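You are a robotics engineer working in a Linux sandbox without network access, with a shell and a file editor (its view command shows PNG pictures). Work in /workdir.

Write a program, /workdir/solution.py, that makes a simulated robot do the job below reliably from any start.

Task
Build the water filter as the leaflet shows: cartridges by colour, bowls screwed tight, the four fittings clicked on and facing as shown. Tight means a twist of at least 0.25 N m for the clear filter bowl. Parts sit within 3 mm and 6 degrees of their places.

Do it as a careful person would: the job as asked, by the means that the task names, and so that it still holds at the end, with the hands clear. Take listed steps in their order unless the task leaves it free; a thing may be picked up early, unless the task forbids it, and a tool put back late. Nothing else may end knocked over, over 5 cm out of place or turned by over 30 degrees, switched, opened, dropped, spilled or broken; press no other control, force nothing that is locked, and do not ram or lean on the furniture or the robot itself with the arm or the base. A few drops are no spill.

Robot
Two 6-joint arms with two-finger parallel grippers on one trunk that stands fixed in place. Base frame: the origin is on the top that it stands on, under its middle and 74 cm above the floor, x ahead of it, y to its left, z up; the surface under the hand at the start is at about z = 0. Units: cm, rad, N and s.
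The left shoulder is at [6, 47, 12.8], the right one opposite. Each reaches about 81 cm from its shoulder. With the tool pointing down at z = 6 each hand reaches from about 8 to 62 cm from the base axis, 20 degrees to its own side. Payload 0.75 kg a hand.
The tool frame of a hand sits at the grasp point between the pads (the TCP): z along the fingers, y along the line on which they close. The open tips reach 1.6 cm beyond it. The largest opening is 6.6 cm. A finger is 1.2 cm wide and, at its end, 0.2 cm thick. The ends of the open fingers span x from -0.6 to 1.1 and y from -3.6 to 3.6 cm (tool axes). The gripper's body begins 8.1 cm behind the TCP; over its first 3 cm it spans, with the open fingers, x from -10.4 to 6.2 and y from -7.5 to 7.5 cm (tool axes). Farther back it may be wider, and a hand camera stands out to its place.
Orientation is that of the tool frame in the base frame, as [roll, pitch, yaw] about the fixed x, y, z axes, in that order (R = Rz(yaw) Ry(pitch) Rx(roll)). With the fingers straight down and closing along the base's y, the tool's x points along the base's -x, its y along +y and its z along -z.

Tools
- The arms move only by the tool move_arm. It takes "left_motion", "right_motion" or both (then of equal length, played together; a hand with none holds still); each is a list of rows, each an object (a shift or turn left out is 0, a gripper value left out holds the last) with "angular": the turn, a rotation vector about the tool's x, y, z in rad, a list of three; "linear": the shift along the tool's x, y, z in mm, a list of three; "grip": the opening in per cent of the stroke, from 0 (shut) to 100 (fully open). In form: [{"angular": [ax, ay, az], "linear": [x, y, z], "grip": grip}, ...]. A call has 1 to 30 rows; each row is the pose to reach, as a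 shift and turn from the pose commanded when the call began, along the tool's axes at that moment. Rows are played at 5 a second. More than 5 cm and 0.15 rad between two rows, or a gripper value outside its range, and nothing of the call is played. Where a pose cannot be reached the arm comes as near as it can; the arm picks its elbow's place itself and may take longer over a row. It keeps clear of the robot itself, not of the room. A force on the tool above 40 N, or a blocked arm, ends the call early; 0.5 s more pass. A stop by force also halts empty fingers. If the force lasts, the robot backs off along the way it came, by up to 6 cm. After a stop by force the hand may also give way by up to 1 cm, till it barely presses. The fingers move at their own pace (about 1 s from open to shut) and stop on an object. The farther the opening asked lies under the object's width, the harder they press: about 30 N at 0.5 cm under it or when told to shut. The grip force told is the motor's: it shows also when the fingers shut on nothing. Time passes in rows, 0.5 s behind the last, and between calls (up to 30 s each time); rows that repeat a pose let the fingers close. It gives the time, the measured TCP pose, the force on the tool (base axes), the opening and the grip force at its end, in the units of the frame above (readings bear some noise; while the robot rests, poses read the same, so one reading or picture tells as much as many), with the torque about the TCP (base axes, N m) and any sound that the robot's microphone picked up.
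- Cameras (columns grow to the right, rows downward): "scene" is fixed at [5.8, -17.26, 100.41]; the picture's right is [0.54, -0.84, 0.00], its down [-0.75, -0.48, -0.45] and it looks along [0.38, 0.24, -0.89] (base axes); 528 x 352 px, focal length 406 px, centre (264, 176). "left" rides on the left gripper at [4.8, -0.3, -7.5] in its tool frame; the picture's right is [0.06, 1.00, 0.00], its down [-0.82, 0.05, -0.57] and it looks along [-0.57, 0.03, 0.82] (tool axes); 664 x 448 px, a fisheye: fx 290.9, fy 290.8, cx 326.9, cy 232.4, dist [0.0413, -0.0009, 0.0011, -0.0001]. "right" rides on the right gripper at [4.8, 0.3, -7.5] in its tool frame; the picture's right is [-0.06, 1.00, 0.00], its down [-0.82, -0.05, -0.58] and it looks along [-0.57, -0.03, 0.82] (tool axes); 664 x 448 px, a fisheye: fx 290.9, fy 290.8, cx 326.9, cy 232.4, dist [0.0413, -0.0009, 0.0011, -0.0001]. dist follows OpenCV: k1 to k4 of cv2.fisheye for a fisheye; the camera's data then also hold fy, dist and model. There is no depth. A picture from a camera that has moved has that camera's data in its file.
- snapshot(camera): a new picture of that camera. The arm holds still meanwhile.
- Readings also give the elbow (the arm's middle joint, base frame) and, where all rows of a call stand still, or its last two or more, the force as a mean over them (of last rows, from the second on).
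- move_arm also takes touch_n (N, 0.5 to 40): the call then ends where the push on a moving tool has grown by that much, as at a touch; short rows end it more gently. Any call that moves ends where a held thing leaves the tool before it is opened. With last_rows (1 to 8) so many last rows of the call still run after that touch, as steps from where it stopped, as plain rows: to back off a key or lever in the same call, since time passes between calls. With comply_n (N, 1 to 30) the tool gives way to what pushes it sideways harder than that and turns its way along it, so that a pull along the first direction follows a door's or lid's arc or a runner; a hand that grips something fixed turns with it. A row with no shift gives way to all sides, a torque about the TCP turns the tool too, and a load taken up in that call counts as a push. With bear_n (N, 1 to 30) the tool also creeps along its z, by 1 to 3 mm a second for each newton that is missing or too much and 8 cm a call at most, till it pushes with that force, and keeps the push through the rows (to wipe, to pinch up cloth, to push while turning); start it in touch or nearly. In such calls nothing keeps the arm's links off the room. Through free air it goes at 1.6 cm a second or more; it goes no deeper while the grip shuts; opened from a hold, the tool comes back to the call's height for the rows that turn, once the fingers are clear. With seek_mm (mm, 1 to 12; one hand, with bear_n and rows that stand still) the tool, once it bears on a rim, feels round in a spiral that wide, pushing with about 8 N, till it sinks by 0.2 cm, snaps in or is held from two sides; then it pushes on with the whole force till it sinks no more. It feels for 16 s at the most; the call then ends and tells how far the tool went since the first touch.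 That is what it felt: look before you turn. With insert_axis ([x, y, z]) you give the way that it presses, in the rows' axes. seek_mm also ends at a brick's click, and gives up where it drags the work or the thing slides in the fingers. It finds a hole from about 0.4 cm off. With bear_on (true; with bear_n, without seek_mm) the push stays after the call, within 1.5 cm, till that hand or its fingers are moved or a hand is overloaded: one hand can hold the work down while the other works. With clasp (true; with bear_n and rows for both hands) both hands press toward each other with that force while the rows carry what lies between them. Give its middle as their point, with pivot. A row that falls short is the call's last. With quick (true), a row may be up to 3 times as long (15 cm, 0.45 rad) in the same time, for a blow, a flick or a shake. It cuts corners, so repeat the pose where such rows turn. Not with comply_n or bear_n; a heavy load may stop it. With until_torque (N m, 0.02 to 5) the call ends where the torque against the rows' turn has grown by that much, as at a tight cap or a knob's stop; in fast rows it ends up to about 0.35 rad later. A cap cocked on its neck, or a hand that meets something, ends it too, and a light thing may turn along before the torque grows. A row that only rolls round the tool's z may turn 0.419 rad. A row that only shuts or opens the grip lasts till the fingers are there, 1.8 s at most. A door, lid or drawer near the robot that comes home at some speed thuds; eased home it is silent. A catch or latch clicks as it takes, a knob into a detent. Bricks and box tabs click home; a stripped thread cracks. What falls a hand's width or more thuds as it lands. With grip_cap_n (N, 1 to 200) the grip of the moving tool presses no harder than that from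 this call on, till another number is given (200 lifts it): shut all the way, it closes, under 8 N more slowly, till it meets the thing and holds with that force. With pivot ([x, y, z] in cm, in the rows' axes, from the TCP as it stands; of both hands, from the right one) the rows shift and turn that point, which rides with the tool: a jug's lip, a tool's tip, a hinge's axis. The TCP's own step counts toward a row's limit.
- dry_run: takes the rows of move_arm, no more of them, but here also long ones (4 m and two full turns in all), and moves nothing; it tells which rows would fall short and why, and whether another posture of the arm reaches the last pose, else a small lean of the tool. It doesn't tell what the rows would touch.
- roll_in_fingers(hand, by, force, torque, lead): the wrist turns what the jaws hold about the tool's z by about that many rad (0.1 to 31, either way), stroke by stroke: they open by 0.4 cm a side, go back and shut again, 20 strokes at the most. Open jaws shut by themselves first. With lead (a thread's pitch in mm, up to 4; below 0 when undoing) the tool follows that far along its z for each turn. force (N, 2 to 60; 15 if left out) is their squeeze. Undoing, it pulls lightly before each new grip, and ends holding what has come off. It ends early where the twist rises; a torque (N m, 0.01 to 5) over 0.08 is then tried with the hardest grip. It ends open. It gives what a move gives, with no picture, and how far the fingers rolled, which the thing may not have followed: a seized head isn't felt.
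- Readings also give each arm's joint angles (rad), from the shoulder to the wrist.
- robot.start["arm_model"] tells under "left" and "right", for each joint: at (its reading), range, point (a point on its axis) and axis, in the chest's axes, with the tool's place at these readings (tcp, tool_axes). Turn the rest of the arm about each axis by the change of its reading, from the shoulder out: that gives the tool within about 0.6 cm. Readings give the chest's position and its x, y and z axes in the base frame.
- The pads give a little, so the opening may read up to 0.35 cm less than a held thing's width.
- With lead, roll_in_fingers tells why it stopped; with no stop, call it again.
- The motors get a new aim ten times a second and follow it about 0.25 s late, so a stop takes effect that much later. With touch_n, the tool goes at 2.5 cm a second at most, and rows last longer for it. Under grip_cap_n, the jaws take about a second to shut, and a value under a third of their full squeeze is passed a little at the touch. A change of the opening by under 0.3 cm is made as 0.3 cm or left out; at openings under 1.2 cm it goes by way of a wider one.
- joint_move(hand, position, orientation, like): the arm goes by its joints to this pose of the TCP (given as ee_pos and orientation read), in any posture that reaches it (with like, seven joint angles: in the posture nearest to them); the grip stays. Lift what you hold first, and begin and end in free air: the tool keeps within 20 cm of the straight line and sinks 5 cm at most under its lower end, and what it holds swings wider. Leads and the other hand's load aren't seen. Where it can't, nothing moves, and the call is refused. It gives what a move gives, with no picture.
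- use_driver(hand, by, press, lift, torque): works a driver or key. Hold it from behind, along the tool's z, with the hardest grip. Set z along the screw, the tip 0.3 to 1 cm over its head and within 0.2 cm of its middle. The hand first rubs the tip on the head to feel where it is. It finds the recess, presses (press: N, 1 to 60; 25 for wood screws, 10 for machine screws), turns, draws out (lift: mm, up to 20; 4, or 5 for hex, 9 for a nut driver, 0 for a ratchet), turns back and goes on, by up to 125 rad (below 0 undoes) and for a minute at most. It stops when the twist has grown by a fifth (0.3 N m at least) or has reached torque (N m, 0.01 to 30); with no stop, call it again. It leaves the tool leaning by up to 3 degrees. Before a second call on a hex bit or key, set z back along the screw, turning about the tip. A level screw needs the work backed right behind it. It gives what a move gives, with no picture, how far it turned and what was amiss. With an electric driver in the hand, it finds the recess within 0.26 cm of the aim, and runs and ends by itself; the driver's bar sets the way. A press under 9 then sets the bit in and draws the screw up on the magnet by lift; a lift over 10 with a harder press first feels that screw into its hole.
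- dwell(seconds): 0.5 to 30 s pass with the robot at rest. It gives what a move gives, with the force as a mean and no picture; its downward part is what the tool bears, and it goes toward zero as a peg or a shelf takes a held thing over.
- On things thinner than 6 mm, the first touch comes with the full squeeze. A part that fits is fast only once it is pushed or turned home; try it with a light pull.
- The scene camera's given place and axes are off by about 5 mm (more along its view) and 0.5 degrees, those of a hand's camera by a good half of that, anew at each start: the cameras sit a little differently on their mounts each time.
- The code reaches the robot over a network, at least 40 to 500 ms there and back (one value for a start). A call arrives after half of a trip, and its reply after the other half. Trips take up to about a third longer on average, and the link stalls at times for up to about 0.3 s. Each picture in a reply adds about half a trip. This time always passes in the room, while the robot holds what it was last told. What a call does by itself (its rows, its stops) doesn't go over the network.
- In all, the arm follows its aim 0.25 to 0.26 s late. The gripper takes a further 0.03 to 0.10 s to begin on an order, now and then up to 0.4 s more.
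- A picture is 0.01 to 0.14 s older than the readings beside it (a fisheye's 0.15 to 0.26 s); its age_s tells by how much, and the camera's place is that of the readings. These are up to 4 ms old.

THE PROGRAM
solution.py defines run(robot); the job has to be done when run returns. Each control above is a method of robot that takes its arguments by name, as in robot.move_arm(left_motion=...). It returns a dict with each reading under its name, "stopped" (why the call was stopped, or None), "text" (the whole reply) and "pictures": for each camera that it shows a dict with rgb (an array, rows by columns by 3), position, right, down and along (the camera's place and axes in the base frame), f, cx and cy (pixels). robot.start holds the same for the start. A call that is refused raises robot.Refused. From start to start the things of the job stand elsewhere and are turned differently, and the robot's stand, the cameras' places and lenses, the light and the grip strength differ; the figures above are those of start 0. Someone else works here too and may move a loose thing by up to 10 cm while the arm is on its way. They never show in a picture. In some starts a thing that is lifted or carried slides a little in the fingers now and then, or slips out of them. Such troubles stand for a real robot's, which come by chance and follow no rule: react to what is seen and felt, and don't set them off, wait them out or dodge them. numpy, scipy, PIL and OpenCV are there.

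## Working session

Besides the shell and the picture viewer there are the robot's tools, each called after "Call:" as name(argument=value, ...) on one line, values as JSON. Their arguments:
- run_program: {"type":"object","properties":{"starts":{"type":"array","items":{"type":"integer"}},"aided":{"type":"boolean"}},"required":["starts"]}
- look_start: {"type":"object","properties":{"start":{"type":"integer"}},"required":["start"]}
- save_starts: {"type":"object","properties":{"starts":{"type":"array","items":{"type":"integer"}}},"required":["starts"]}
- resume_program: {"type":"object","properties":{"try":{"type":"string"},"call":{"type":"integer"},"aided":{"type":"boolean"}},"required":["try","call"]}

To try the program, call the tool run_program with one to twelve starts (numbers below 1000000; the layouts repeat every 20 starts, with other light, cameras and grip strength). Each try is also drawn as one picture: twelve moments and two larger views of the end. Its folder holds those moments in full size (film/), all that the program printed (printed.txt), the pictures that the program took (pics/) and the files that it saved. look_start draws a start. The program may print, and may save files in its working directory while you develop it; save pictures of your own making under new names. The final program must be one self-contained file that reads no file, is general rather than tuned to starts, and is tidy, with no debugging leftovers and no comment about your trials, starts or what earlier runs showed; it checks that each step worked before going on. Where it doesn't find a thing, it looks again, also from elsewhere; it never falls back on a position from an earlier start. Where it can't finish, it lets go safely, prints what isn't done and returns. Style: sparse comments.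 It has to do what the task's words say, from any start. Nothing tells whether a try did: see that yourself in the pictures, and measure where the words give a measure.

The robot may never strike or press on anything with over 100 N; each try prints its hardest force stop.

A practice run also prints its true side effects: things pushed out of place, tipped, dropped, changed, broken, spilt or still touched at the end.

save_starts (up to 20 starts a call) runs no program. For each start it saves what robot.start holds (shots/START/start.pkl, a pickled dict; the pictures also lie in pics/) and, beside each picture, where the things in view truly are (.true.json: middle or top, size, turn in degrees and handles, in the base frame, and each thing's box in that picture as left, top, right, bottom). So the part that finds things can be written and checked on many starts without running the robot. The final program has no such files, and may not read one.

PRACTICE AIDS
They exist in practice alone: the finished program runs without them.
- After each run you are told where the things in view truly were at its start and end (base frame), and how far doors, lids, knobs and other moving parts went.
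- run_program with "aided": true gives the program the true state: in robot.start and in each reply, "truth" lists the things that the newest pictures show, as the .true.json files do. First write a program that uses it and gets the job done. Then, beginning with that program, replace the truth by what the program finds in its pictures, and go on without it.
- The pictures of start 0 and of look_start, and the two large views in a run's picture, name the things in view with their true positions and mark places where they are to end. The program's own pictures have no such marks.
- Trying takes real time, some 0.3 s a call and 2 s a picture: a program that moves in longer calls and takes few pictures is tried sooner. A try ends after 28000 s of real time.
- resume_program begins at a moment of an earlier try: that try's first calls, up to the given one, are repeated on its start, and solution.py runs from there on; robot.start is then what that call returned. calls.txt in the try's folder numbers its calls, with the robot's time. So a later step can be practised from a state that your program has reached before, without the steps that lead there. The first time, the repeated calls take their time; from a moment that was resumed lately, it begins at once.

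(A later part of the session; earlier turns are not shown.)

```bash
cd /workdir && wc -l src/*.py dev/*.py
```

```text
   65 src/a_geom.py
  322 src/b_vision.py
   93 src/c_parts.py
   48 src/d_chain.py
  204 src/e_arm.py
  111 src/f_bench.py
  110 src/g_job.py
  133 src/h_hands.py
  194 src/i_job.py
    9 dev/build.py
    4 dev/ck.py
   11 dev/data.py
   40 dev/full.py
   70 dev/harness.py
   60 dev/kin0.py
   30 dev/lib0.py
   16 dev/mont.py
   12 dev/plot.py
   25 dev/show.py
   52 dev/vis.py
   20 dev/x1.py
   13 dev/x2.py
   25 dev/x_hyst.py
    5 dev/xl.py
 1672 total
```

```bash
cd /workdir && cat src/a_geom.py src/c_parts.py src/e_arm.py
```

```text
import cv2
import numpy as np
from scipy.spatial import ConvexHull
from scipy.spatial.transform import Rotation

X, Y, Z = np.eye(3)


def turn(w):
    return cv2.Rodrigues(np.array(w, float))[0]


def turn_of(R):
    return Rotation.from_matrix(R).as_rotvec()


def frame(p=(0, 0, 0), R=np.eye(3)):
    T = np.eye(4)
    T[:3, :3], T[:3, 3] = R, p
    return T


def inv(T):
    return frame(-T[:3, :3].T @ T[:3, 3], T[:3, :3].T)


def carry(T, P):
    return np.asarray(P, float) @ T[:3, :3].T + T[:3, 3]


def twist(x, about=(0, 0, 0)):
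    """Shift x[:3] and turn x[3:6] about a point."""
    R = turn(x[3:6])
    return frame(x[:3] + about - R @ about, R)


def unit(v):
    return v / (np.linalg.norm(v, axis=-1, keepdims=True) + 1e-12)


def norm(v):
    return float(np.linalg.norm(v))


def gap(T, goal):
    """The shift and turn from one pose to another, in the axes they are given in."""
    return np.r_[goal[:3, 3] - T[:3, 3], turn_of(goal[:3, :3] @ T[:3, :3].T)]


def upright(p, yaw=0.0):
    return frame(p, turn(Z * yaw))


def pointing(heading, lean):
    """The tool's axes with the fingers down, leaning toward a heading with the camera beneath."""
    return turn(Z * heading) @ turn(-Y * lean) @ np.diag([-1.0, 1, -1])


def heading_of(T):
    """Where a part or a hand faces, in degrees, going by its y axis."""
    return float(np.degrees(np.arctan2(-T[0, 1], T[1, 1])))


def tilt_of(T):
    return float(np.degrees(np.arccos(np.clip(T[2, 2], -1, 1))))
class Kind:
    """A sort of part. Its frame stands under its middle, with x away from the robot when it is fitted."""

    def __init__(self, name, pieces, posts, grasp=(0, 0, 0), dip=1.5, width=0.0, mouth=1.3,
                 rest=frame(), faces=False, wall=0.0, lean=50, squeeze=200, behind=False):
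        self.name, self.pieces, self.faces = name, pieces, faces
        self.behind = behind  # taken with the camera on its far side
        self.mouth = mouth  # how high over its seat it meets what takes it
        self.wall = wall  # how far to the side of its middle it is taken
        self.lean, self.squeeze = lean, squeeze  # the most that the hand may lean and press
        self.posts = np.array(posts, float)  # upright cylinders round it: x, y, radius, top
        self.top = self.posts[:, 3].max()
        self.grasp, self.dip, self.width = np.array(grasp, float), dip, width  # the tips go `dip` below `grasp`
        self.rest = rest  # how it stands on the mat


def cartridge(colour, name):
    return Kind(name + ' cartridge', [
        lathe([(1.84, 0), (1.84, 0.62)], 'white', weight=0.3),
        lathe([(1.8, 0.62), (1.8, 7.2)], colour),
        lathe([(1.84, 7.2), (1.84, 7.8)], 'white'),
        lathe([(0.6, 7.8), (0.6, 7.81)], 'dark'),
    ], [(0, 0, 1.85, 7.8)], (0, 0, 6.2), 1.5, 3.62, 1.9)


CIRCLE = np.array([[np.cos(a), np.sin(a), 0] for a in np.linspace(0, 2 * np.pi, 49)])
ARCH = CIRCLE[:25, [0, 2, 1]]
RING = Kind('seal ring', [
    Tube(2.64 * CIRCLE + 0.24 * Z, 0.24, 'red'),
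], [(0, 0, 2.9, 0.5)], (0, 0, 0.24), 0.7, 0.48, 1.45, frame(0.74 * Z), wall=2.64, squeeze=10)
CARTRIDGES = {'yellow': cartridge('yellow', 'yellow'), 'dark': cartridge('dark', 'black'), 'green': cartridge('green', 'green')}
PLUG = Kind('end plug', [
    lathe([(1.49, 1.04), (1.49, 1.32), (1.41, 1.4)], 'blue'),
    lathe([(0.79, 1.4), (0.79, 2.3), (0.69, 2.4)], 'blue'),
], [(0, 0, 1.5, 2.4)], (0, 0, 2.0), 0.5, 1.58, 1.1, frame(0.1 * Z))
BOWL = Kind('bowl', [
    lathe([(2.9, 0), (2.9, 2.0)], 'band', sides=48),
    lathe([(2.75, 2.0), (2.7, 9.03), (2.4, 9.51), (1.7, 9.72)], 'glass', sides=48),
], [(0, 0, 2.9, 9.6)], (0, 0, 8.0), 1.3, 5.4, 9.5, lean=35)
ELBOW = Kind('inlet elbow', [
    lathe([(0.98, 0), (0.98, 2.92), (0.7, 3.2)], 'grey'),
    lathe([(0.8, 0), (0.8, 2.6)], 'grey', 2.4 * Z, Y),
    lathe([(0.64, 2.6), (0.64, 2.9)], 'blue', 2.4 * Z, Y),
], [(0, 0, 1, 3.2), (0, 2.0, 0.9, 3.2)], (0, 0.8, 2.4), 1.2, 3.6, faces=True)
GAUGE = Kind('gauge', [
    lathe([(0.98, 0), (0.98, 2.1)], 'dark'),
    lathe([(1.56, 0.81), (1.69, 0.68), (1.69, -0.66), (1.56, -0.79)], 'dark', 3.7 * Z, X),
    lathe([(1.49, -0.79), (1.49, -0.84)], 'white', 3.7 * Z, X),
], [(0, 0.8, 1, 5.4), (0, -0.8, 1, 5.4)], (0, 0, 3.7), 1.2, 3.38, faces=True)
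LEVER = Kind('lever', [
    lathe([(0.975, 0), (0.975, 2.14)], 'red'),
    block((-3.4, -0.49, 2.0), (0.9, 0.49, 3.0), 'red', 0.29),
], [(0, 0, 1, 3), (-2.4, 0, 1, 3)], (0, 0, 1.5), 1.0, 1.95, faces=True)
SPOUT = Kind('spout', [
    lathe([(0.98, 0), (0.98, 2.2)], 'chrome'),
    Tube(np.vstack([2.2 * Z, 2.4 * ARCH[:13] + [-2.4, 0, 8.15], 1.25 * ARCH[12:] + [-3.95, 0, 9.3], [-5.2, 0, 8]]), 0.47, 'chrome'),
], [(0, 0, 1, 11), (-2.6, 0, 1, 11), (-5.2, 0, 1, 11)], (0, 0, 3.75), 1.3, 0.94,
    rest=frame(R=turn(-0.095 * Y)), faces=True, lean=15, behind=True)

SLAB = 2.6
SOCKETS = [np.array([2.4, y, SLAB]) for y in (8.6, 0, -8.6)]
PINS = {kind: np.array([-4.41, y, SLAB]) for kind, y in ((ELBOW, 11.6), (GAUGE, 4.3), (LEVER, -4.3), (SPOUT, -11.6))}
BASE = Kind('base', [
    block((-6.4, -13.8, 0.25), (6.4, 13.8, SLAB), 'white', 0.35, 0.5),
    *[block(s + [-5.007, -1.293, -0.01], s + [-3.313, 1.293, 0.01], c) for s, c in zip(SOCKETS, CARTRIDGES)],
    *[lathe([(0.487, 0), (0.487, 1.08), (0.365, 1.29)], 'yellow', p) for p in PINS.values()],
    *[lathe([(2.3, 0), (2.3, 1.4)], 'white', s, weight=0) for s in SOCKETS],
    *[lathe([(1.94, 1.415), (1.94, 1.425)], 'dark', s, weight=0.4) for s in SOCKETS],
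], [(x, y, 3.4, SLAB) for x in (-3.5, 3.5) for y in np.linspace(-11, 11, 6)]
    + [(*s[:2], 2.3, SLAB + 1.9) for s in SOCKETS] + [(*p[:2], 0.5, SLAB + 1.3) for p in PINS.values()])

STEPS = [
    *[(RING, frame(SOCKETS[k]), f'socket {k + 1}') for k in (2, 1, 0)],
    *[(list(CARTRIDGES.values())[k], frame(SOCKETS[k]), f'socket {k + 1}') for k in (2, 1, 0)],
    *[(PLUG, frame(SOCKETS[k] + 6.82 * Z), f'cartridge {k + 1}') for k in (2, 1, 0)],
    *[(BOWL, frame(SOCKETS[k] + 0.4 * Z), f'socket {k + 1}') for k in (0, 1, 2)],
    *[(kind, frame(PINS[kind]), 'its pin') for kind in (GAUGE, ELBOW, LEVER, SPOUT)],
]

FINGER = [
    (np.array([[0.945, 0.03, 1.552], [0.915, 0.18, 1.5], [-0.049, -0.007, 1.465], [1.692, 2.073, -2.5],
               [-1.47, 0.381, -2.5], [2.0, 0.15, -2.5], [-1.17, 1.2, -2.5]]), 'dark'),
    (np.array([[2.3, 0.1, -2.2], [2.0, 2.2, -2.2], [-1.5, 0.25, -2.2], [3.4, 0.1, -5.2], [-2.8, 0.55, -5.4],
               [3.4, 2.6, -5.2], [2.2, 2.6, -8], [-2.8, 0.55, -8], [-2.8, 2.6, -8], [2.2, 0.5, -8]]), None),
]
HOUSING = np.array([(x, y, -8.1) for x in (-2.2, 2.2) for y in np.linspace(-7.5, 7.5, 9)]
                   + [(x, y, z) for x, z in ((6.2, -8.3), (5.2, -7.2)) for y in (-1, 1)]
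                   + [(x, y, z) for x, z in ((-10.4, -12), (-8.8, -10.5), (-6, -11), (-3.5, -9.3), (2.6, -12), (2.6, -16))
                      for y in (-2.4, 0, 2.4)])


def fingers(opening):
    return [Solid((points + Y * opening / 2) * [1, side, 1], colour) for side in (1, -1) for points, colour in FINGER]
STROKE = 6.6
MAT = 1.0

# What is learnt of an arm from pictures of the base: joint offsets, sag, the hand's own error, the base's place.
DOUBT = np.r_[[0.035] * 6, [0.002] * 2, [0.1] * 3, [0.008] * 3, 2.0, 2.0, 0.3, 0.06]
DRIFT = np.r_[[0.0] * 8, [0.03] * 3, [0.0015] * 3, 0.02, 0.02, 0, 0.0005]
# Joint friction: how far each joint trails its aim, and the least step worth breaking it loose for.
TRAIL = np.array([2.2, 5.0, 6.5, 2.5, 5.5, 3.5]) * 1e-3
LEAST = np.array([0.6, 1.0, 1.0, 1.5, 1.5, 3.0]) * 1e-3
STIFFNESS = np.array([300, 240, 350, 80, 130, 80]) * 100  # N cm per rad


class Trouble(Exception):
    """A step didn't go as it should."""


class Lost(Trouble):
    """A part isn't where it should be."""


class Arm:
    """One arm. Poses of its hand are those of the real fingers, not of the readings."""

    def __init__(self, robot, side):
        self.robot, self.side, self.sign = robot, side, 1 if side == 'left' else -1
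        self.chain, self.snapped = Chain(robot.start, side), False
        self.take(robot.start)
        self.aim, self.aim_known = self.q, False
        self.bias = np.zeros((2, 6))
        self.told_mount = inv(self.chain.pose(self.q)) @ View(robot.start['pictures'][side]).read
        self.mount, self.mount_share = self.told_mount, 0
        self.x, self.doubt = np.zeros(len(DOUBT)), np.diag(DOUBT ** 2)
        self.width, self.held, self.hold = STROKE, None, None

    def take(self, reply):
        def read(name):
            return np.array(reply[f'{self.side}_{name}'], float)

        tool = frame(read('ee_pos'), Rotation.from_euler('xyz', read('orientation')).as_matrix())
        self.q = self.chain.solve(tool, read('joint angles')[JOINTS])[0]
        self.opening, self.force, self.torque = float(read('opening')), read('wrist_force'), read('torque')
        self.reply = reply
        self.snapped |= 'snap' in reply.get('text', '')

    def offsets(self, q, x):
        return x[:6] + np.r_[0, x[6:8] * (self.chain.load(q) - (6, 3)), 0, 0, 0]

    def hand(self, q=None, x=None):
        q, x = self.q if q is None else q, self.x if x is None else x
        return self.chain.pose(q + self.offsets(q, x)) @ twist(x[8:14])

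    def base(self, x=None):
        x = self.x if x is None else x
        return upright(x[14:17], x[17])

    def joints(self, hand, q):
        """The readings at which the hand has a pose, and by how much that is out of reach."""
        true, miss = self.chain.solve(hand @ inv(twist(self.x[8:14])), q + self.x[:6])
        return true - self.offsets(true - self.x[:6], self.x), miss

    def outward(self, point):
        """The heading from the shoulder to a point."""
        to = point - self.chain.shoulder
        return float(np.degrees(np.arctan2(to[1], to[0])))

    def roll(self, hand):
        return (heading_of(hand) - self.outward(hand[:3, 3]) + 180) % 360 - 180

    def reaches(self, hand, bend=0.6):
        to = hand[:3, 3] - 20 * hand[:3, 2] - self.chain.shoulder
        if not 17 < norm(to) < 60:
            return False
        waist = np.pi / 2 + self.sign * np.arctan2(to[1], to[0])
        q, miss = self.joints(hand, np.array([waist, 0.3, 1.3, 0, 1.2, -np.radians(self.roll(hand))]))
        return miss < 0.05 and q[2] > bend and np.all((q > self.chain.range[:, 0] + 0.1) & (q < self.chain.range[:, 1] - 0.1))

    def lag(self, q, way):
        """Where the joints come to rest, relative to their aims, after moving in the given ways."""
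        load = self.chain.load(q)[0]
        middle, trail = self.bias.mean(0), TRAIL + (self.bias[0] - self.bias[1]) / 2
        middle[1:3] += 3.1e-3 * load + 3e-3, 6e-3
        trail[1] += 2.05e-3 * abs(load)
        return middle - way * trail

    def call(self, control, **how):
        """Runs a control that leaves the motors' aim unknown."""
        self.take(getattr(self.robot, control)(**how))
        self.aim, self.aim_known = self.q - self.lag(self.q, 0), False
        return self.reply

    def send(self, aims, **how):
        """Plays joint aims; tells whether all were played."""
        poses = [self.chain.pose(self.aim)]
        for aim in aims:
            last, step = poses[-1], gap(poses[-1], self.chain.pose(aim))
            parts = int(max(norm(step[:3]) / 4.8, norm(step[3:]) / 0.145)) + 1
            poses += [twist(step * (k + 1) / parts, last[:3, 3]) @ last for k in range(parts)]
        for first in range(0, len(poses) - 1, 30):
            steps = [inv(poses[first]) @ T for T in poses[first + 1:first + 31]]
            rows = [{'linear': (10 * T[:3, 3]).tolist(), 'angular': turn_of(T[:3, :3]).tolist(),
                     'grip': 100 * self.width / STROKE} for T in steps]
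            known = self.aim_known
            reply = self.call('move_arm', **{self.side + '_motion': rows}, **how)
            if reply['stopped'] or 'out of reach' in reply['text'] or 'bear_n' in how:
                return False
            self.aim, self.aim_known = aims[-1], known
        return True

    def jump(self, aim):
        """In free air: sets the motors' aim outright."""
        T = self.chain.pose(aim)
        self.call('joint_move', hand=self.side, position=T[:3, 3].tolist(), like=np.insert(aim, 2, 0).tolist(),
                  orientation=Rotation.from_matrix(T[:3, :3]).as_euler('xyz').tolist())
        self.aim, self.aim_known = aim, True

    def learn(self, goal, way, gain):
        off = gain * np.clip(self.q - goal, -0.012, 0.012) * (np.abs(way) == 1)
        self.bias += off * np.array([1 - 0.5 * way, 1 + 0.5 * way])

    def course(self, hands):
        """The aims that lead the hand through poses against the joints' friction; where and how the joints arrive."""
        q, way, aims = self.q, np.zeros(6), []
        for hand in hands:
            goal, miss = self.joints(hand, q)
            if miss > 0.5:
                raise Trouble(f'the {self.side} arm cannot reach {hand[:3, 3].round()}')
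            way, q = np.clip(way + (goal - q) / (2 * LEAST), -1, 1), goal
            aims.append(q - self.lag(q, way))
        return aims, q, way

    def follow(self, hands, free=True, **how):
        aims, q, way = self.course(hands)
        done = self.send(aims + aims[-1:] * 2 + [q - self.lag(q, 0)], **how)
        if done and free:
            self.learn(q, way, 0.1)
        return done

    def give(self, q, force, torque=0.0):
        """How far the joints yield when the hand pushes straight down and twists about the upright."""
        return self.chain.jacobian(q)[1].T @ np.r_[-force * Z, 100 * torque * Z] / STIFFNESS

    def press(self, goal, force):
        """Pushes straight down toward a pose, up to a force, and eases off again."""
        start = self.hand()
        shares = np.linspace(0, 1, 9)[1:]
        aims, q, _ = self.course([twist(gap(start, goal) * s, start[:3, 3]) @ start for s in shares])
        give, rest = self.give(q, force), q - self.lag(q, 0)
        rising = [aim + s * give for aim, s in zip(aims, shares)]
        return self.send(rising + rising[-1:] * 3 + [rest + give / 2, rest])

    def move(self, *goals, step=2.0, **how):
        """Moves in straight lines, easing in and out."""
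        hands = [self.hand()]
        for goal in goals:
            start, way = hands[-1], gap(hands[-1], goal)
            rows = max(norm(way[:3]) / step, norm(way[3:]) / 0.09)
            shares = np.linspace(0, 1, int(1.25 * rows) + 2)[1:]
            shares -= 0.08 * np.sin(2 * np.pi * shares)
            hands += [twist(way * s, start[:3, 3]) @ start for s in shares]
        return self.follow(hands[1:], **how)

    def settle(self, goal, within, point=(0, 0, 0), tries=4):
        """In free air: nudges the hand till a point that rides with it is where the goal puts it."""
        for nudges in range(tries + 1):
            hand = self.hand()
            off = carry(goal, point) - carry(hand, point)
            there = norm(off[:2]) < within * (1 + nudges / 4) and abs(off[2]) < 0.1 + within and norm(gap(hand, goal)[3:]) < 0.02
            if there or nudges == tries:
                break
            q = self.joints(goal, self.q)[0]
            way = np.sign(q - self.q) * (np.abs(q - self.q) > LEAST)
            self.jump(q - self.lag(q, way))
            self.learn(q, way, 0.2)
        if nudges:
            self.jump(self.q - self.lag(self.q, 0))
        return there

    def regain(self):
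        if not self.aim_known:
            self.jump(self.aim)

    def relax(self):
        self.send([self.q - self.lag(self.q, 0)] * 2)

    def grip(self, width, force=200):
        self.width = float(np.clip(width, 0, STROKE))
        self.send([self.aim] * 3, grip_cap_n=force)

    def look(self):
        view = View(self.robot.snapshot(camera=self.side)['pictures'][self.side])
        self.q = view.q = self.chain.solve(view.read @ inv(self.told_mount), self.q)[0]
        view.arm, view.fingers = self, fingers(self.opening)
        return view

    def camera(self, view, x=None):
        return self.hand(view.q, x) @ self.mount

    def find_fingers(self, view):
        """Measures where the camera sits on the hand."""
        spread = np.array([0.3, 0.3, 0.35, 0.005, 0.005, 0.005])
        fit = Fit(view, view.fingers, lambda x: twist(x * spread) @ inv(self.told_mount), 6, lambda T: [])
        if fit.share > self.mount_share:
            self.mount, self.mount_share = inv(fit.place(fit.x)), fit.share
        return fit
```

```bash
cd /workdir && cat src/f_bench.py src/g_job.py src/d_chain.py
```

```text
KIT = {RING: 3, PLUG: 3, CARTRIDGES['yellow']: 1, CARTRIDGES['green']: 1, LEVER: 1, BOWL: 3,
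       CARTRIDGES['dark']: 1, GAUGE: 1, ELBOW: 1, SPOUT: 1}


class Thing:
    """A part: loose at `pose` in the robot's frame, or fitted at `seat` in the base's."""

    def __init__(self, kind, pose):
        self.kind, self.pose, self.seat = kind, pose, None

    def at(self, arm):
        return self.pose if self.seat is None else arm.base() @ self.seat


class Bench:
    """Keeps track of what stands where."""

    def __init__(self, robot):
        self.robot, self.things = robot, []
        self.left, self.right = self.arms = [Arm(robot, side) for side in ('left', 'right')]

    def standing(self, arm, skip=None):
        """The base and the parts that aren't in the hand, with their poses."""
        parts = [(t.kind, t.at(arm)) for t in self.things if t is not skip and t is not arm.held]
        return parts if skip is BASE else [(BASE, arm.base()), *parts]

    def scene(self, view, skip=None, camera=None):
        """All that a hand's picture shows but one thing, in the camera's frame."""
        arm = view.arm
        back = inv(arm.camera(view) if camera is None else camera)
        scene = [(view.fingers, inv(arm.mount))] + [(kind.pieces, back @ T) for kind, T in self.standing(arm, skip)]
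        if arm.held and arm.held is not skip:
            scene.append((arm.held.kind.pieces, inv(arm.mount) @ arm.hold))
        return scene

    def see_base(self, view, least=15):
        """Improves what the arm knows of itself and of the base's place; tells whether the base was seen."""
        arm = view.arm
        arm.doubt = arm.doubt + np.diag(DRIFT ** 2)
        root = np.linalg.cholesky(arm.doubt)

        def place(z):
            x = arm.x + root @ z
            return inv(arm.camera(view, x)) @ arm.base(x)

        fit = Fit(view, BASE.pieces, place, len(root), lambda T: self.scene(view, BASE, arm.base() @ inv(T)))
        seen = fit.share > 0.5 and fit.count > least
        if seen:
            arm.x, arm.doubt = arm.x + root @ fit.x, root @ fit.cov @ root.T
        return seen

    def measure(self, view, thing, spread, lean=0.008):
        """Fits a standing part near where it is thought to be; gives its pose and the fit."""
        arm, kind = view.arm, thing.kind
        pose, back, others = thing.at(arm), inv(arm.camera(view)), self.scene(view, thing)
        lean = max(lean, 0.03) if kind is SPOUT else lean
        spreads = np.array([spread, spread, min(spread, 0.2), lean, lean, 0.25 * spread * kind.faces])

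        def posed(x):
            return twist(x * spreads, pose[:3, 3]) @ pose

        fit = Fit(view, kind.pieces, lambda x: back @ posed(x), 6, lambda T: others)
        return posed(fit.x), fit

    def see(self, view, thing, spread):
        pose, fit = self.measure(view, thing, spread)
        seen = fit.share > 0.55 and fit.count > 25
        if seen:
            thing.pose = pose
        return seen

    def see_held(self, view, spread=0.25):
        """Measures how the part sits in the fingers."""
        arm = view.arm
        others = self.scene(view, arm.held)
        spreads = spread * np.array([1, 0.4, 1, 0.12, 0.3, 0.12])
        fit = Fit(view, arm.held.kind.pieces, lambda x: inv(arm.mount) @ twist(x * spreads) @ arm.hold, 6, lambda T: others)
        seen = fit.share > 0.55 and fit.count > 25
        if seen:
            arm.hold = arm.mount @ fit.place(fit.x)
        return seen

    def missing(self, kind):
        return KIT[kind] - sum(t.kind is kind for t in self.things)

    def room(self, arm, points, skip=None):
        """How far each point is from the things that stand about."""
        posts = np.vstack([np.c_[carry(T, np.c_[k.posts[:, :2], k.posts[:, 3]]), k.posts[:, 2]]
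                           for k, T in self.standing(arm, skip)])
        beside = np.linalg.norm(points[:, None, :2] - posts[:, :2], axis=2) - posts[:, 3]
        above = points[:, None, 2] - posts[:, 2]
        return np.where((beside > 0) & (above > 0), np.hypot(beside, above), np.maximum(beside, above)).min(1)

    def search(self, view, turns=(0.0,)):
        """Looks all over a picture for the parts that haven't been found."""
        arm = view.arm
        camera, base, others = arm.camera(view), arm.base(), self.scene(view)
        grid = np.array([[x, y, 0] for x in np.arange(-22.5, 35, 5) for y in np.arange(-35, 36, 5)])
        grid = grid[np.linalg.norm(grid, axis=1) < 33] + [*camera[:2, 3], base[2, 3]]
        for kind in KIT:
            if not self.missing(kind):
                continue
            free = grid[self.room(arm, grid) > -1.5]
            cells = [upright(p, arm.x[17] + a) @ kind.rest for p in free for a in (turns if kind.faces else (0.0,))]
            for score, pose in scan(view, camera, kind.pieces, cells, 5.0, others[:1])[:6]:
                if score < 0.3 or not self.missing(kind) or self.room(arm, pose[None, :3, 3])[0] < 1.2:
                    continue
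                thing = Thing(kind, pose)
                thing.pose, fit = self.measure(view, thing, 0.5)
                if fit.share > 0.66 and fit.count > 25:
                    self.things.append(thing)
HIGH = 17.5


def pose(p, heading=0.0, lean=0.0):
    return frame(p, pointing(np.radians(heading), np.radians(lean)))


def raised(T, by):
    return frame(Z * by) @ T


class Scout(Bench):
    """Moves the hands about and finds the things."""

    def park(self, arm):
        goal = pose((24, 36 * arm.sign, 25), -20 * arm.sign)
        if norm(gap(arm.hand(), goal)[:3]) > 4:
            self.travel(arm, goal)

    def make_way(self, arm):
        self.park(self.right if arm is self.left else self.left)

    def lowest(self, arm, hand):
        """The lowest point of the hand and its load."""
        low = hand[2, 3] - 1.7
        if arm.held:
            low = min(low, (hand @ arm.hold)[2, 3] - 0.3)
        return low

    def within_reach(self, arm, hand):
        """The pose, drawn toward the shoulder as far as it has to be."""
        for _ in range(30):
            if arm.reaches(hand, 0.5):
                break
            to = unit((arm.chain.shoulder - hand[:3, 3] + 20 * hand[:3, 2]) * [1, 1, 0])
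            hand = frame(to if norm(hand[:2, 3] - arm.chain.shoulder[:2]) > 35 else -to) @ hand
        return hand

    def travel(self, arm, goal):
        """Goes to a pose over the top of all that stands in between."""
        start = arm.hand()
        way = gap(start, goal)
        line = start[:3, 3] + np.linspace(0, 1, 20)[:, None] * way[:3]
        tops = [T[2, 3] + kind.top for kind, T in self.standing(arm)
                if np.linalg.norm(line[:, :2] - T[:2, 3], axis=1).min() < (18 if kind is BASE else 11)]
        clear = max(tops, default=MAT) + 2.0 if self.things else HIGH - 1.7
        up, down = (raised(T, max(0, clear - self.lowest(arm, T))) for T in (start, goal))
        if up[2, 3] > start[2, 3] + 0.5:
            arm.move(self.within_reach(arm, up))
        arm.regain()
        stops = [self.within_reach(arm, down)] if down[2, 3] > goal[2, 3] + 0.1 else []
        if abs(arm.roll(goal) - arm.roll(start)) > 120:
            middle = (up[:3, 3] + down[:3, 3]) / 2
            heading = arm.outward(middle) + (arm.roll(goal) + arm.roll(start)) / 2
            stops.insert(0, self.within_reach(arm, pose(middle, heading)))
        if not arm.move(*stops, goal):
            raise Trouble(f'the {arm.side} arm was stopped on its way: {arm.reply["stopped"]}')

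    def visit(self, arm, x, y, z, heading, lean):
        """Takes a picture from a pose that is given for the left hand, relative to the base."""
        self.travel(arm, self.within_reach(arm, arm.base() @ pose((x, y * arm.sign, z), heading * arm.sign, lean)))
        return arm.look()

    def find_base(self):
        view = View(self.robot.snapshot(camera='scene')['pictures']['scene'])
        cells = [upright((x, y, MAT), yaw) for x in range(15, 66, 10) for y in range(-30, 31, 10) for yaw in np.linspace(-0.6, 0.6, 13)]
        for _, guess in scan(view, view.read, BASE.pieces, cells, 10, [])[:4]:
            for arm in self.arms:
                arm.x[14:] = *guess[:3, 3], turn_of(guess[:3, :3])[2]
            view = self.visit(self.left, -1, 8, 18, 0, 0)
            self.left.find_fingers(view)
            if self.see_base(view, 40):
                return
        raise Trouble('the base was not found')

    def calibrate(self, arm):
        seen = 0
        for place in ((-1, 8, 18, 0, 0), (2, 6, 17, -50, 5), (2, -2, 17, -55, 35), (-2, 8, 17, -95, 15), (-9, 4, 17, 20, 20)):
            view = self.visit(arm, *place)
            arm.find_fingers(view)
            seen += self.see_base(view, 40)
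        if seen < 3 or arm.mount_share < 0.75:
            raise Trouble(f'the {arm.side} camera could not be calibrated')

    def survey(self, arm):
        views = [self.visit(arm, *place) for place in ((-11, 4, 18, 0, 0), (-11, 24, 18, 0, 0), (1, 26, 18, 0, 0))]
        for view in views:
            self.see_base(view)
        for view in views:
            self.search(view)

    def refind(self, arm, thing):
        """Looks round the place where a part was last seen."""
        self.things.remove(thing)
        for x, y in ((0, 0), (-7, 0), (6, 0), (0, 9), (0, -9)):
            self.travel(arm, self.within_reach(arm, pose(np.r_[thing.pose[:2, 3] + (x - 2, y), HIGH + 2])))
            view = arm.look()
            self.see_base(view)
            self.search(view)
            if not self.missing(thing.kind):
                return self.things[-1]

    def prepare(self):
        for arm in self.arms:
            self.park(arm)
        self.find_base()
        for arm in self.arms:
            self.calibrate(arm)
            self.survey(arm)
            self.park(arm)
JOINTS = [0, 1, 3, 4, 5, 6]
ARM_SCALE = np.array([1, 1, 1, 20, 20, 20])


class Chain:
    """The geometry of one arm."""

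    def __init__(self, start, side):
        model = start['arm_model'][side]
        chest = frame(start['chest position'], Rotation.from_matrix(np.transpose(start['chest axes'])).as_matrix())
        self.at, self.range = np.array(model['at'])[JOINTS], np.array(model['range'])[JOINTS]
        self.point = carry(chest, np.array(model['point'])[JOINTS])
        self.axis = unit(np.array(model['axis'])[JOINTS] @ chest[:3, :3].T)
        self.tool = chest @ frame(model['tcp'], Rotation.from_matrix(np.transpose(model['tool_axes'])).as_matrix())
        self.shoulder = self.point[1]

    def links(self, q):
        R, t, points, axes = np.eye(3), np.zeros(3), [], []
        for axis, point, angle in zip(self.axis, self.point, q - self.at):
            points.append(R @ point + t)
            axes.append(R @ axis)
            R = R @ turn(axis * angle)
            t = points[-1] - R @ point
        return frame(t, R) @ self.tool, np.array(points), np.array(axes)

    def pose(self, q):
        return self.links(q)[0]

    def jacobian(self, q):
        T, points, axes = self.links(q)
        return T, np.vstack([np.cross(axes, T[:3, 3] - points).T, axes.T])

    def solve(self, goal, q):
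        """The joint angles near q that come closest to a pose, and by how much they miss it."""
        for _ in range(60):
            T, J = self.jacobian(q)
            miss, J = ARM_SCALE * gap(T, goal), ARM_SCALE[:, None] * J
            if norm(miss) < 1e-3:
                break
            step = np.linalg.solve(J.T @ J + 0.2 * np.eye(6), J.T @ miss)
            q = np.clip(q + step * min(1, 0.4 / np.abs(step).max()), *self.range.T)
        return q, norm(miss)

    def load(self, q):
        """About what the arm's weight asks of the shoulder and the elbow, in N m."""
        T, p, axes = self.links(q)
        middles = np.array([0.25 * p[1] + 0.75 * p[2], (p[2] + p[4]) / 2, 0.55 * p[4] + 0.45 * T[:3, 3]])
        return np.array([np.sum(np.cross(middles[k - 1:] - p[k], -0.077 * Z) @ axes[k]) for k in (1, 2)])
```

```bash
cd /workdir && cat src/h_hands.py src/i_job.py
```

```text
class Hands(Scout):
    """Takes parts up and carries them."""

    def grasp(self, kind, T, heading, lean):
        """The hand's pose on a part that stands at T. One that faces somewhere sets the heading itself."""
        R = pointing(np.radians(heading), np.radians(lean))
        if kind.faces:
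            R = T[:3, :3] @ (pointing(np.pi, -np.radians(lean)) if kind.behind else pointing(0, np.radians(lean)))
        depth = 1.55 - (kind.dip - 0.5 * np.sin(np.radians(lean))) / np.cos(np.radians(lean))
        depth = max(depth, 0.3)
        return frame(carry(T, kind.grasp) - R @ [0.25 + 0.13 * depth, -kind.wall, depth], R)

    def strain(self, arm, hand, rise, thing):
        """How awkward it is to hold a part at a pose and to lift it from there."""
        wrist = hand[:3, 3] - 20 * hand[:3, 2] - arm.chain.shoulder
        far, near = max(norm(wrist), norm(wrist + Z * rise)), norm(wrist[:2])
        opening = min(STROKE, thing.kind.width + 1.6)
        jaws = np.vstack([(points + Y * opening / 2) * [1, side, 1] for points, _ in FINGER for side in (1, -1)])
        points = carry(hand, np.vstack([jaws[jaws[:, 2] < 0], HOUSING]))
        behind = 15 - carry(inv(arm.base()), points)[:, 0].max()
        room = min(self.room(arm, points, thing).min(), points[:, 2].min() - MAT, behind)
        if far > 59 or near < 14 or room < 0.2 or abs(arm.roll(hand)) > 165:
            return np.inf
        return max(0, far - 53) ** 2 / 5 + max(0, 24 - near) / 3 + 2 * max(0, 1.8 - room) ** 2

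    def plan(self, thing, seat, rise, most=100):
        """The arm, the lean of its hand, and the headings at which to take a part and to put it on a seat."""
        kind, options = thing.kind, []
        for arm in self.arms:
            goal, yaw = arm.base() @ seat, np.degrees(arm.x[17])
            for lean in range(0, kind.lean + 1, 5):
                def best(T, headings, rise, bent):
                    return min((self.strain(arm, self.grasp(kind, T, h, lean), rise, thing) + abs(h - yaw) / bent, h)
                               for h in headings)

                if kind.faces:
                    take, put = best(thing.pose, [yaw], 4, 60), best(goal, [yaw], rise, 60)
                else:
                    take = best(thing.pose, yaw + np.arange(-80, 81, 10), 4, 30)
                    put = best(goal, yaw - arm.sign * np.arange(-10, 81, 5), rise, 60)
                options.append((take[0] + put[0] + abs(lean - 5) / 10, len(options), arm, lean, take[1], put[1]))
        cost, _, *choice = min(options)
        return choice if cost < most else None

    def pick(self, arm, thing, heading, lean):
        kind = thing.kind

        def goal():
            return self.grasp(kind, thing.pose, heading, lean)

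        over = kind.top - kind.grasp[2] + kind.dip + 1.0
        self.make_way(arm)
        arm.width = min(STROKE, kind.width + 1.8)
        self.travel(arm, raised(goal(), over))
        for height, spread in ((over, 0.8), (0.45, 0.25)):
            if height < over:
                arm.move(raised(goal(), height), step=0.8)
            view = arm.look()
            self.see_base(view)
            if not self.see(view, thing, spread):
                raise Lost(f'the {kind.name} is not where it was')
            arm.settle(raised(goal(), height), 0.2, tries=2)
        arm.settle(goal(), 0.08, 1.0 * Z)
        arm.grip(0, kind.squeeze)
        arm.held, arm.hold = thing, inv(arm.hand()) @ thing.pose
        if abs(arm.opening - kind.width + 0.1) > 0.45:
            raise Lost(f'the fingers missed the {kind.name}')
        arm.move(raised(arm.hand(), 2.5), step=0.8)
        self.watch(arm)

    def watch(self, arm):
        """Looks at the base and at the part in the hand."""
        view = arm.look()
        self.see_base(view)
        if not (self.see_held(view) or self.see_held(view, 0.7)):
            raise Lost(f'the {arm.held.kind.name} is not seen in the hand')

    def offset(self, arm, seat):
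        """The pose of the held part relative to a seat."""
        return inv(arm.base() @ seat) @ arm.hand() @ arm.hold

    def centred(self, arm, seat, heading, height):
        """The hand's pose that holds its part straight over a seat."""
        seat = raised(arm.base() @ seat, height)
        hand = seat @ inv(arm.hold)
        if arm.held.kind.faces:
            return hand
        return twist(np.r_[0, 0, 0, 0, 0, np.radians(heading - heading_of(hand))], seat[:3, 3]) @ hand

    def align(self, arm, seat, heading, height, within):
        """Brings the held part over its seat by sight."""
        for _ in range(5):
            self.watch(arm)
            off = self.offset(arm, seat)[:3, 3] - height * Z
            close = norm(off[:2]) < 0.25 and abs(off[2]) < 0.5
            if arm.settle(self.centred(arm, seat, heading, height), within, arm.hold[:3, 3]) and close:
                return
        raise Trouble(f'the {arm.held.kind.name} would not line up')

    def bring(self, thing, seat, choice, height, within):
        """Takes a part and holds it over a seat; gives the arm and its heading."""
        arm, lean, take, put = choice
        self.pick(arm, thing, take, lean)
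        self.travel(arm, self.centred(arm, seat, put, height + 0.9))
        self.align(arm, seat, put, height, within)
        return arm, put

    def release(self, arm, rise):
        thing = arm.held
        thing.pose, arm.held = arm.hand() @ arm.hold, None
        arm.grip(thing.kind.width + (0.9 if thing.kind is RING else 1.6))
        arm.move(raised(arm.hand(), rise), step=0.8)

    def hand_over(self, thing):
        """Sets a part down in front of the base, where both hands reach it."""
        arm, kind = self.left, thing.kind
        spots = np.array([[x, y, 0] for x in np.arange(-13, -8, 0.25) for y in np.arange(-16, 16, 0.25)])
        places = carry(arm.base(), spots)
        room = self.room(arm, places, thing) - kind.posts[0, 2]
        far = np.max([np.linalg.norm(places - a.chain.shoulder, axis=1) for a in self.arms], axis=0)
        best = np.argmin(np.where(room > 0.4, far - 8 * np.minimum(room, 1.5), np.inf))
        spot = frame(spots[best])
        choice = room[best] > 0.4 and self.plan(thing, spot, 6)
        if not choice:
            raise Trouble(f'no hand can take the {kind.name} to its place')
        arm, heading = self.bring(thing, spot, choice, 5.5, 0.2)
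        arm.move(self.centred(arm, spot, heading, 0.8), step=1.0)
        self.align(arm, spot, heading, 0.5, 0.15)
        arm.press(self.centred(arm, spot, heading, 0), 3)
        self.release(arm, 4)
        self.park(arm)
        other = self.right if arm is self.left else self.left
        thing.pose = other.base() @ inv(arm.base()) @ thing.pose
PUSHES = (6, 12, 20, 28)
TIGHT = 0.4


class Job(Hands):
    """Builds the filter."""

    def seated(self, arm, thing, seat):
        """Looks whether a part that was let go sits on its seat; gives how it lies relative to it."""
        view = arm.look()
        self.see_base(view)
        thing.pose = arm.base() @ seat
        thing.pose, fit = self.measure(view, thing, 0.25, 0.08 if thing.kind is RING else 0.02)
        if fit.share < 0.5 or fit.count < 20:
            raise Lost(f'the {thing.kind.name} is not seen on its seat')
        return inv(arm.base() @ seat) @ thing.pose

    def lay_ring(self, thing, seat, choice):
        arm, heading = self.bring(thing, seat, choice, RING.mouth + 0.5, 0.05)
        self.release(arm, 2.0)
        for _ in range(2):
            if self.seated(arm, thing, seat)[2, 3] < 0.15:
                return
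            self.push_ring(arm, seat, heading, choice[1])
        raise Trouble('the seal ring hangs on its socket')

    def push_ring(self, arm, seat, heading, lean):
        """Pushes a ring down round its socket with both fingertips."""
        R, tip = pointing(np.radians(heading), np.radians(lean)), np.array([0.7, 0, 1.55])

        def straddling(height):
            return frame(carry(arm.base() @ seat, height * Z) - R @ tip, R)

        arm.width = 4.95
        arm.move(straddling(3.0))
        self.see_base(arm.look())
        arm.settle(straddling(2.2), 0.06, tip)
        arm.press(straddling(0.6), 4)
        arm.width = 5.6
        arm.move(straddling(4.0), step=0.8)

    def push_home(self, thing, seat, choice):
        kind = thing.kind
        arm, heading = self.bring(thing, seat, choice, kind.mouth + 0.5, 0.05)
        arm.move(self.centred(arm, seat, heading, kind.mouth - 0.6), step=0.4, free=False)
        self.watch(arm)
        for force in PUSHES:
            arm.press(self.centred(arm, seat, heading, 0.3 if force == PUSHES[0] else 0), force)
            self.watch(arm)
            height = self.offset(arm, seat)[2, 3]
            if height < 0.12 and force >= PUSHES[-2]:
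                break
        self.release(arm, 3.0)
        if self.seated(arm, thing, seat)[2, 3] > 0.2:
            raise Trouble(f'the {kind.name} did not go home')

    def click_on(self, thing, seat, choice):
        kind = thing.kind
        arm, heading = self.bring(thing, seat, choice, kind.mouth + 0.5, 0.05)
        arm.snapped = False
        arm.move(self.centred(arm, seat, heading, kind.mouth - 0.6), step=0.4, free=False)
        self.watch(arm)
        for force in PUSHES if kind is SPOUT else PUSHES[:3]:
            arm.press(self.centred(arm, seat, heading, 0.1), force)
            self.watch(arm)
            self.offset(arm, seat)
            if arm.snapped:
                break
        self.release(arm, kind.top - kind.grasp[2] + kind.dip + 0.8)
        self.seated(arm, thing, seat)
        if not arm.snapped and kind is not SPOUT:
            self.press_top(arm, thing, seat, heading, choice[1])
            self.seated(arm, thing, seat)

    def press_top(self, arm, thing, seat, heading, lean):
        R, tip = pointing(np.radians(heading), np.radians(lean)), np.array([0.8, 0, 1.55])

        def touching(height):
            return frame(carry(arm.base() @ seat, (thing.kind.top + height) * Z) - R @ tip, R)

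        arm.grip(0)
        arm.regain()
        arm.settle(touching(0.6), 0.08, tip)
        for force in (12, 18, 24, 30):
            arm.press(touching(0), force)
            if arm.snapped:
                break
        arm.move(touching(2.5), step=0.8)
        arm.grip(STROKE)

    def sweep(self, arm, thing, seat, heading, lean):
        """The headings between which the hand can turn a bowl on its socket."""
        def easy(h):
            hand = self.grasp(BOWL, arm.base() @ seat, h, lean)
            return self.strain(arm, hand, 1.0, thing) < 4.5 and arm.reaches(hand)

        ends = []
        for way in (5, -5):
            end = heading
            while abs(end - heading) < 90 and easy(end + way):
                end += way
            ends.append(end)
        spare = max(0, ends[0] - ends[1] - 130) / 2
        return ends[0] - spare, ends[1] + spare

    def stroke(self, arm, seat, degrees):
        """Turns the held bowl clockwise about its axis; tells whether its twist stopped the hand."""
        start, axis = arm.hand(), carry(arm.base() @ seat, (0, 0, 0))
        angles = np.linspace(0, -np.radians(degrees), int(abs(degrees) / 5) + 2)[1:]
        aims, _, _ = arm.course([twist(np.r_[0, 0, 0, 0, 0, a], axis) @ start for a in angles])
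        arm.send([aim + arm.give(aim, 5) for aim in aims + aims[-1:]], until_torque=TIGHT)
        stopped = 'torque' in (arm.reply['stopped'] or '')
        arm.relax()
        return stopped

    def screw_bowl(self, thing, seat, choice):
        lean = choice[1]
        arm, heading = self.bring(thing, seat, choice, BOWL.mouth + 0.3, 0.15)
        arm.move(self.centred(arm, seat, heading, 2.1), step=1.0)
        self.align(arm, seat, heading, 1.6, 0.05)
        for force in (2, 6):
            arm.press(self.centred(arm, seat, heading, 0.5), force)
            self.watch(arm)
        first, last = self.sweep(arm, thing, seat, heading, lean)
        stops, degrees = 0, max(heading - last, 10)
        for _ in range(int(1500 / (first - last)) + 3):
            stops = stops + 1 if self.stroke(arm, seat, degrees) else 0
            self.watch(arm)
            height = self.offset(arm, seat)[2, 3]
            if stops == 2:
                break
            arm.held, bowl = None, raised(arm.base() @ seat, height)
            arm.grip(STROKE)
            arm.regain()
            now = heading_of(arm.hand())
            arm.follow([self.grasp(BOWL, bowl, h, lean) for h in np.linspace(now, first, int(abs(first - now) / 7) + 2)])
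            arm.grip(0)
            arm.held, arm.hold, degrees = thing, inv(arm.hand()) @ bowl, first - last
        self.release(arm, 4.0)
        if stops < 2 or self.seated(arm, thing, seat)[2, 3] > 0.2:
            raise Trouble('the bowl did not screw tight')

    def loose(self, kind):
        """The loose part of a kind that stands nearest to the base."""
        parts = [t for t in self.things if t.kind is kind and t.seat is None]
        if not parts:
            raise Trouble(f'no {kind.name} was found')
        return min(parts, key=lambda t: norm(t.pose[:2, 3] - self.left.base()[:2, 3]))

    def fit(self, kind, seat):
        most = 6 if kind is BOWL else 100
        for _ in range(4):
            thing = self.loose(kind)
            try:
                choice = self.plan(thing, seat, kind.mouth + 0.8, most)
                if not choice:
                    most = 100
                    self.hand_over(thing)
                    continue
                {RING: self.lay_ring, BOWL: self.screw_bowl}.get(kind, self.click_on if kind.faces else self.push_home)(thing, seat, choice)
                thing.seat = seat
                return
            except Lost as trouble:
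                print(trouble)
                arm = min(self.arms, key=lambda a: norm(a.hand()[:2, 3] - thing.pose[:2, 3]) - 100 * (a.held is thing))
                if arm.held:
                    self.release(arm, 3.0)
                self.refind(arm, thing)
        raise Trouble(f'the {kind.name} could not be fitted')

    def to_do(self):
        return [step for step in STEPS if not any(t.kind is step[0] and t.seat is not None and np.allclose(t.seat, step[1]) for t in self.things)]

    def build(self):
        for kind, seat, _ in self.to_do():
            self.fit(kind, seat)

    def finish(self):
        for arm in self.arms:
            if arm.held:
                self.release(arm, 3.0)
            self.park(arm)
        for kind, _, place in self.to_do():
            print(f'Not done: the {kind.name} on {place}.')


def run(robot):
    job = Job(robot)
    try:
        job.prepare()
        job.build()
    except Trouble as trouble:
        print(f'Stopped: {trouble}.')
    job.finish()
```

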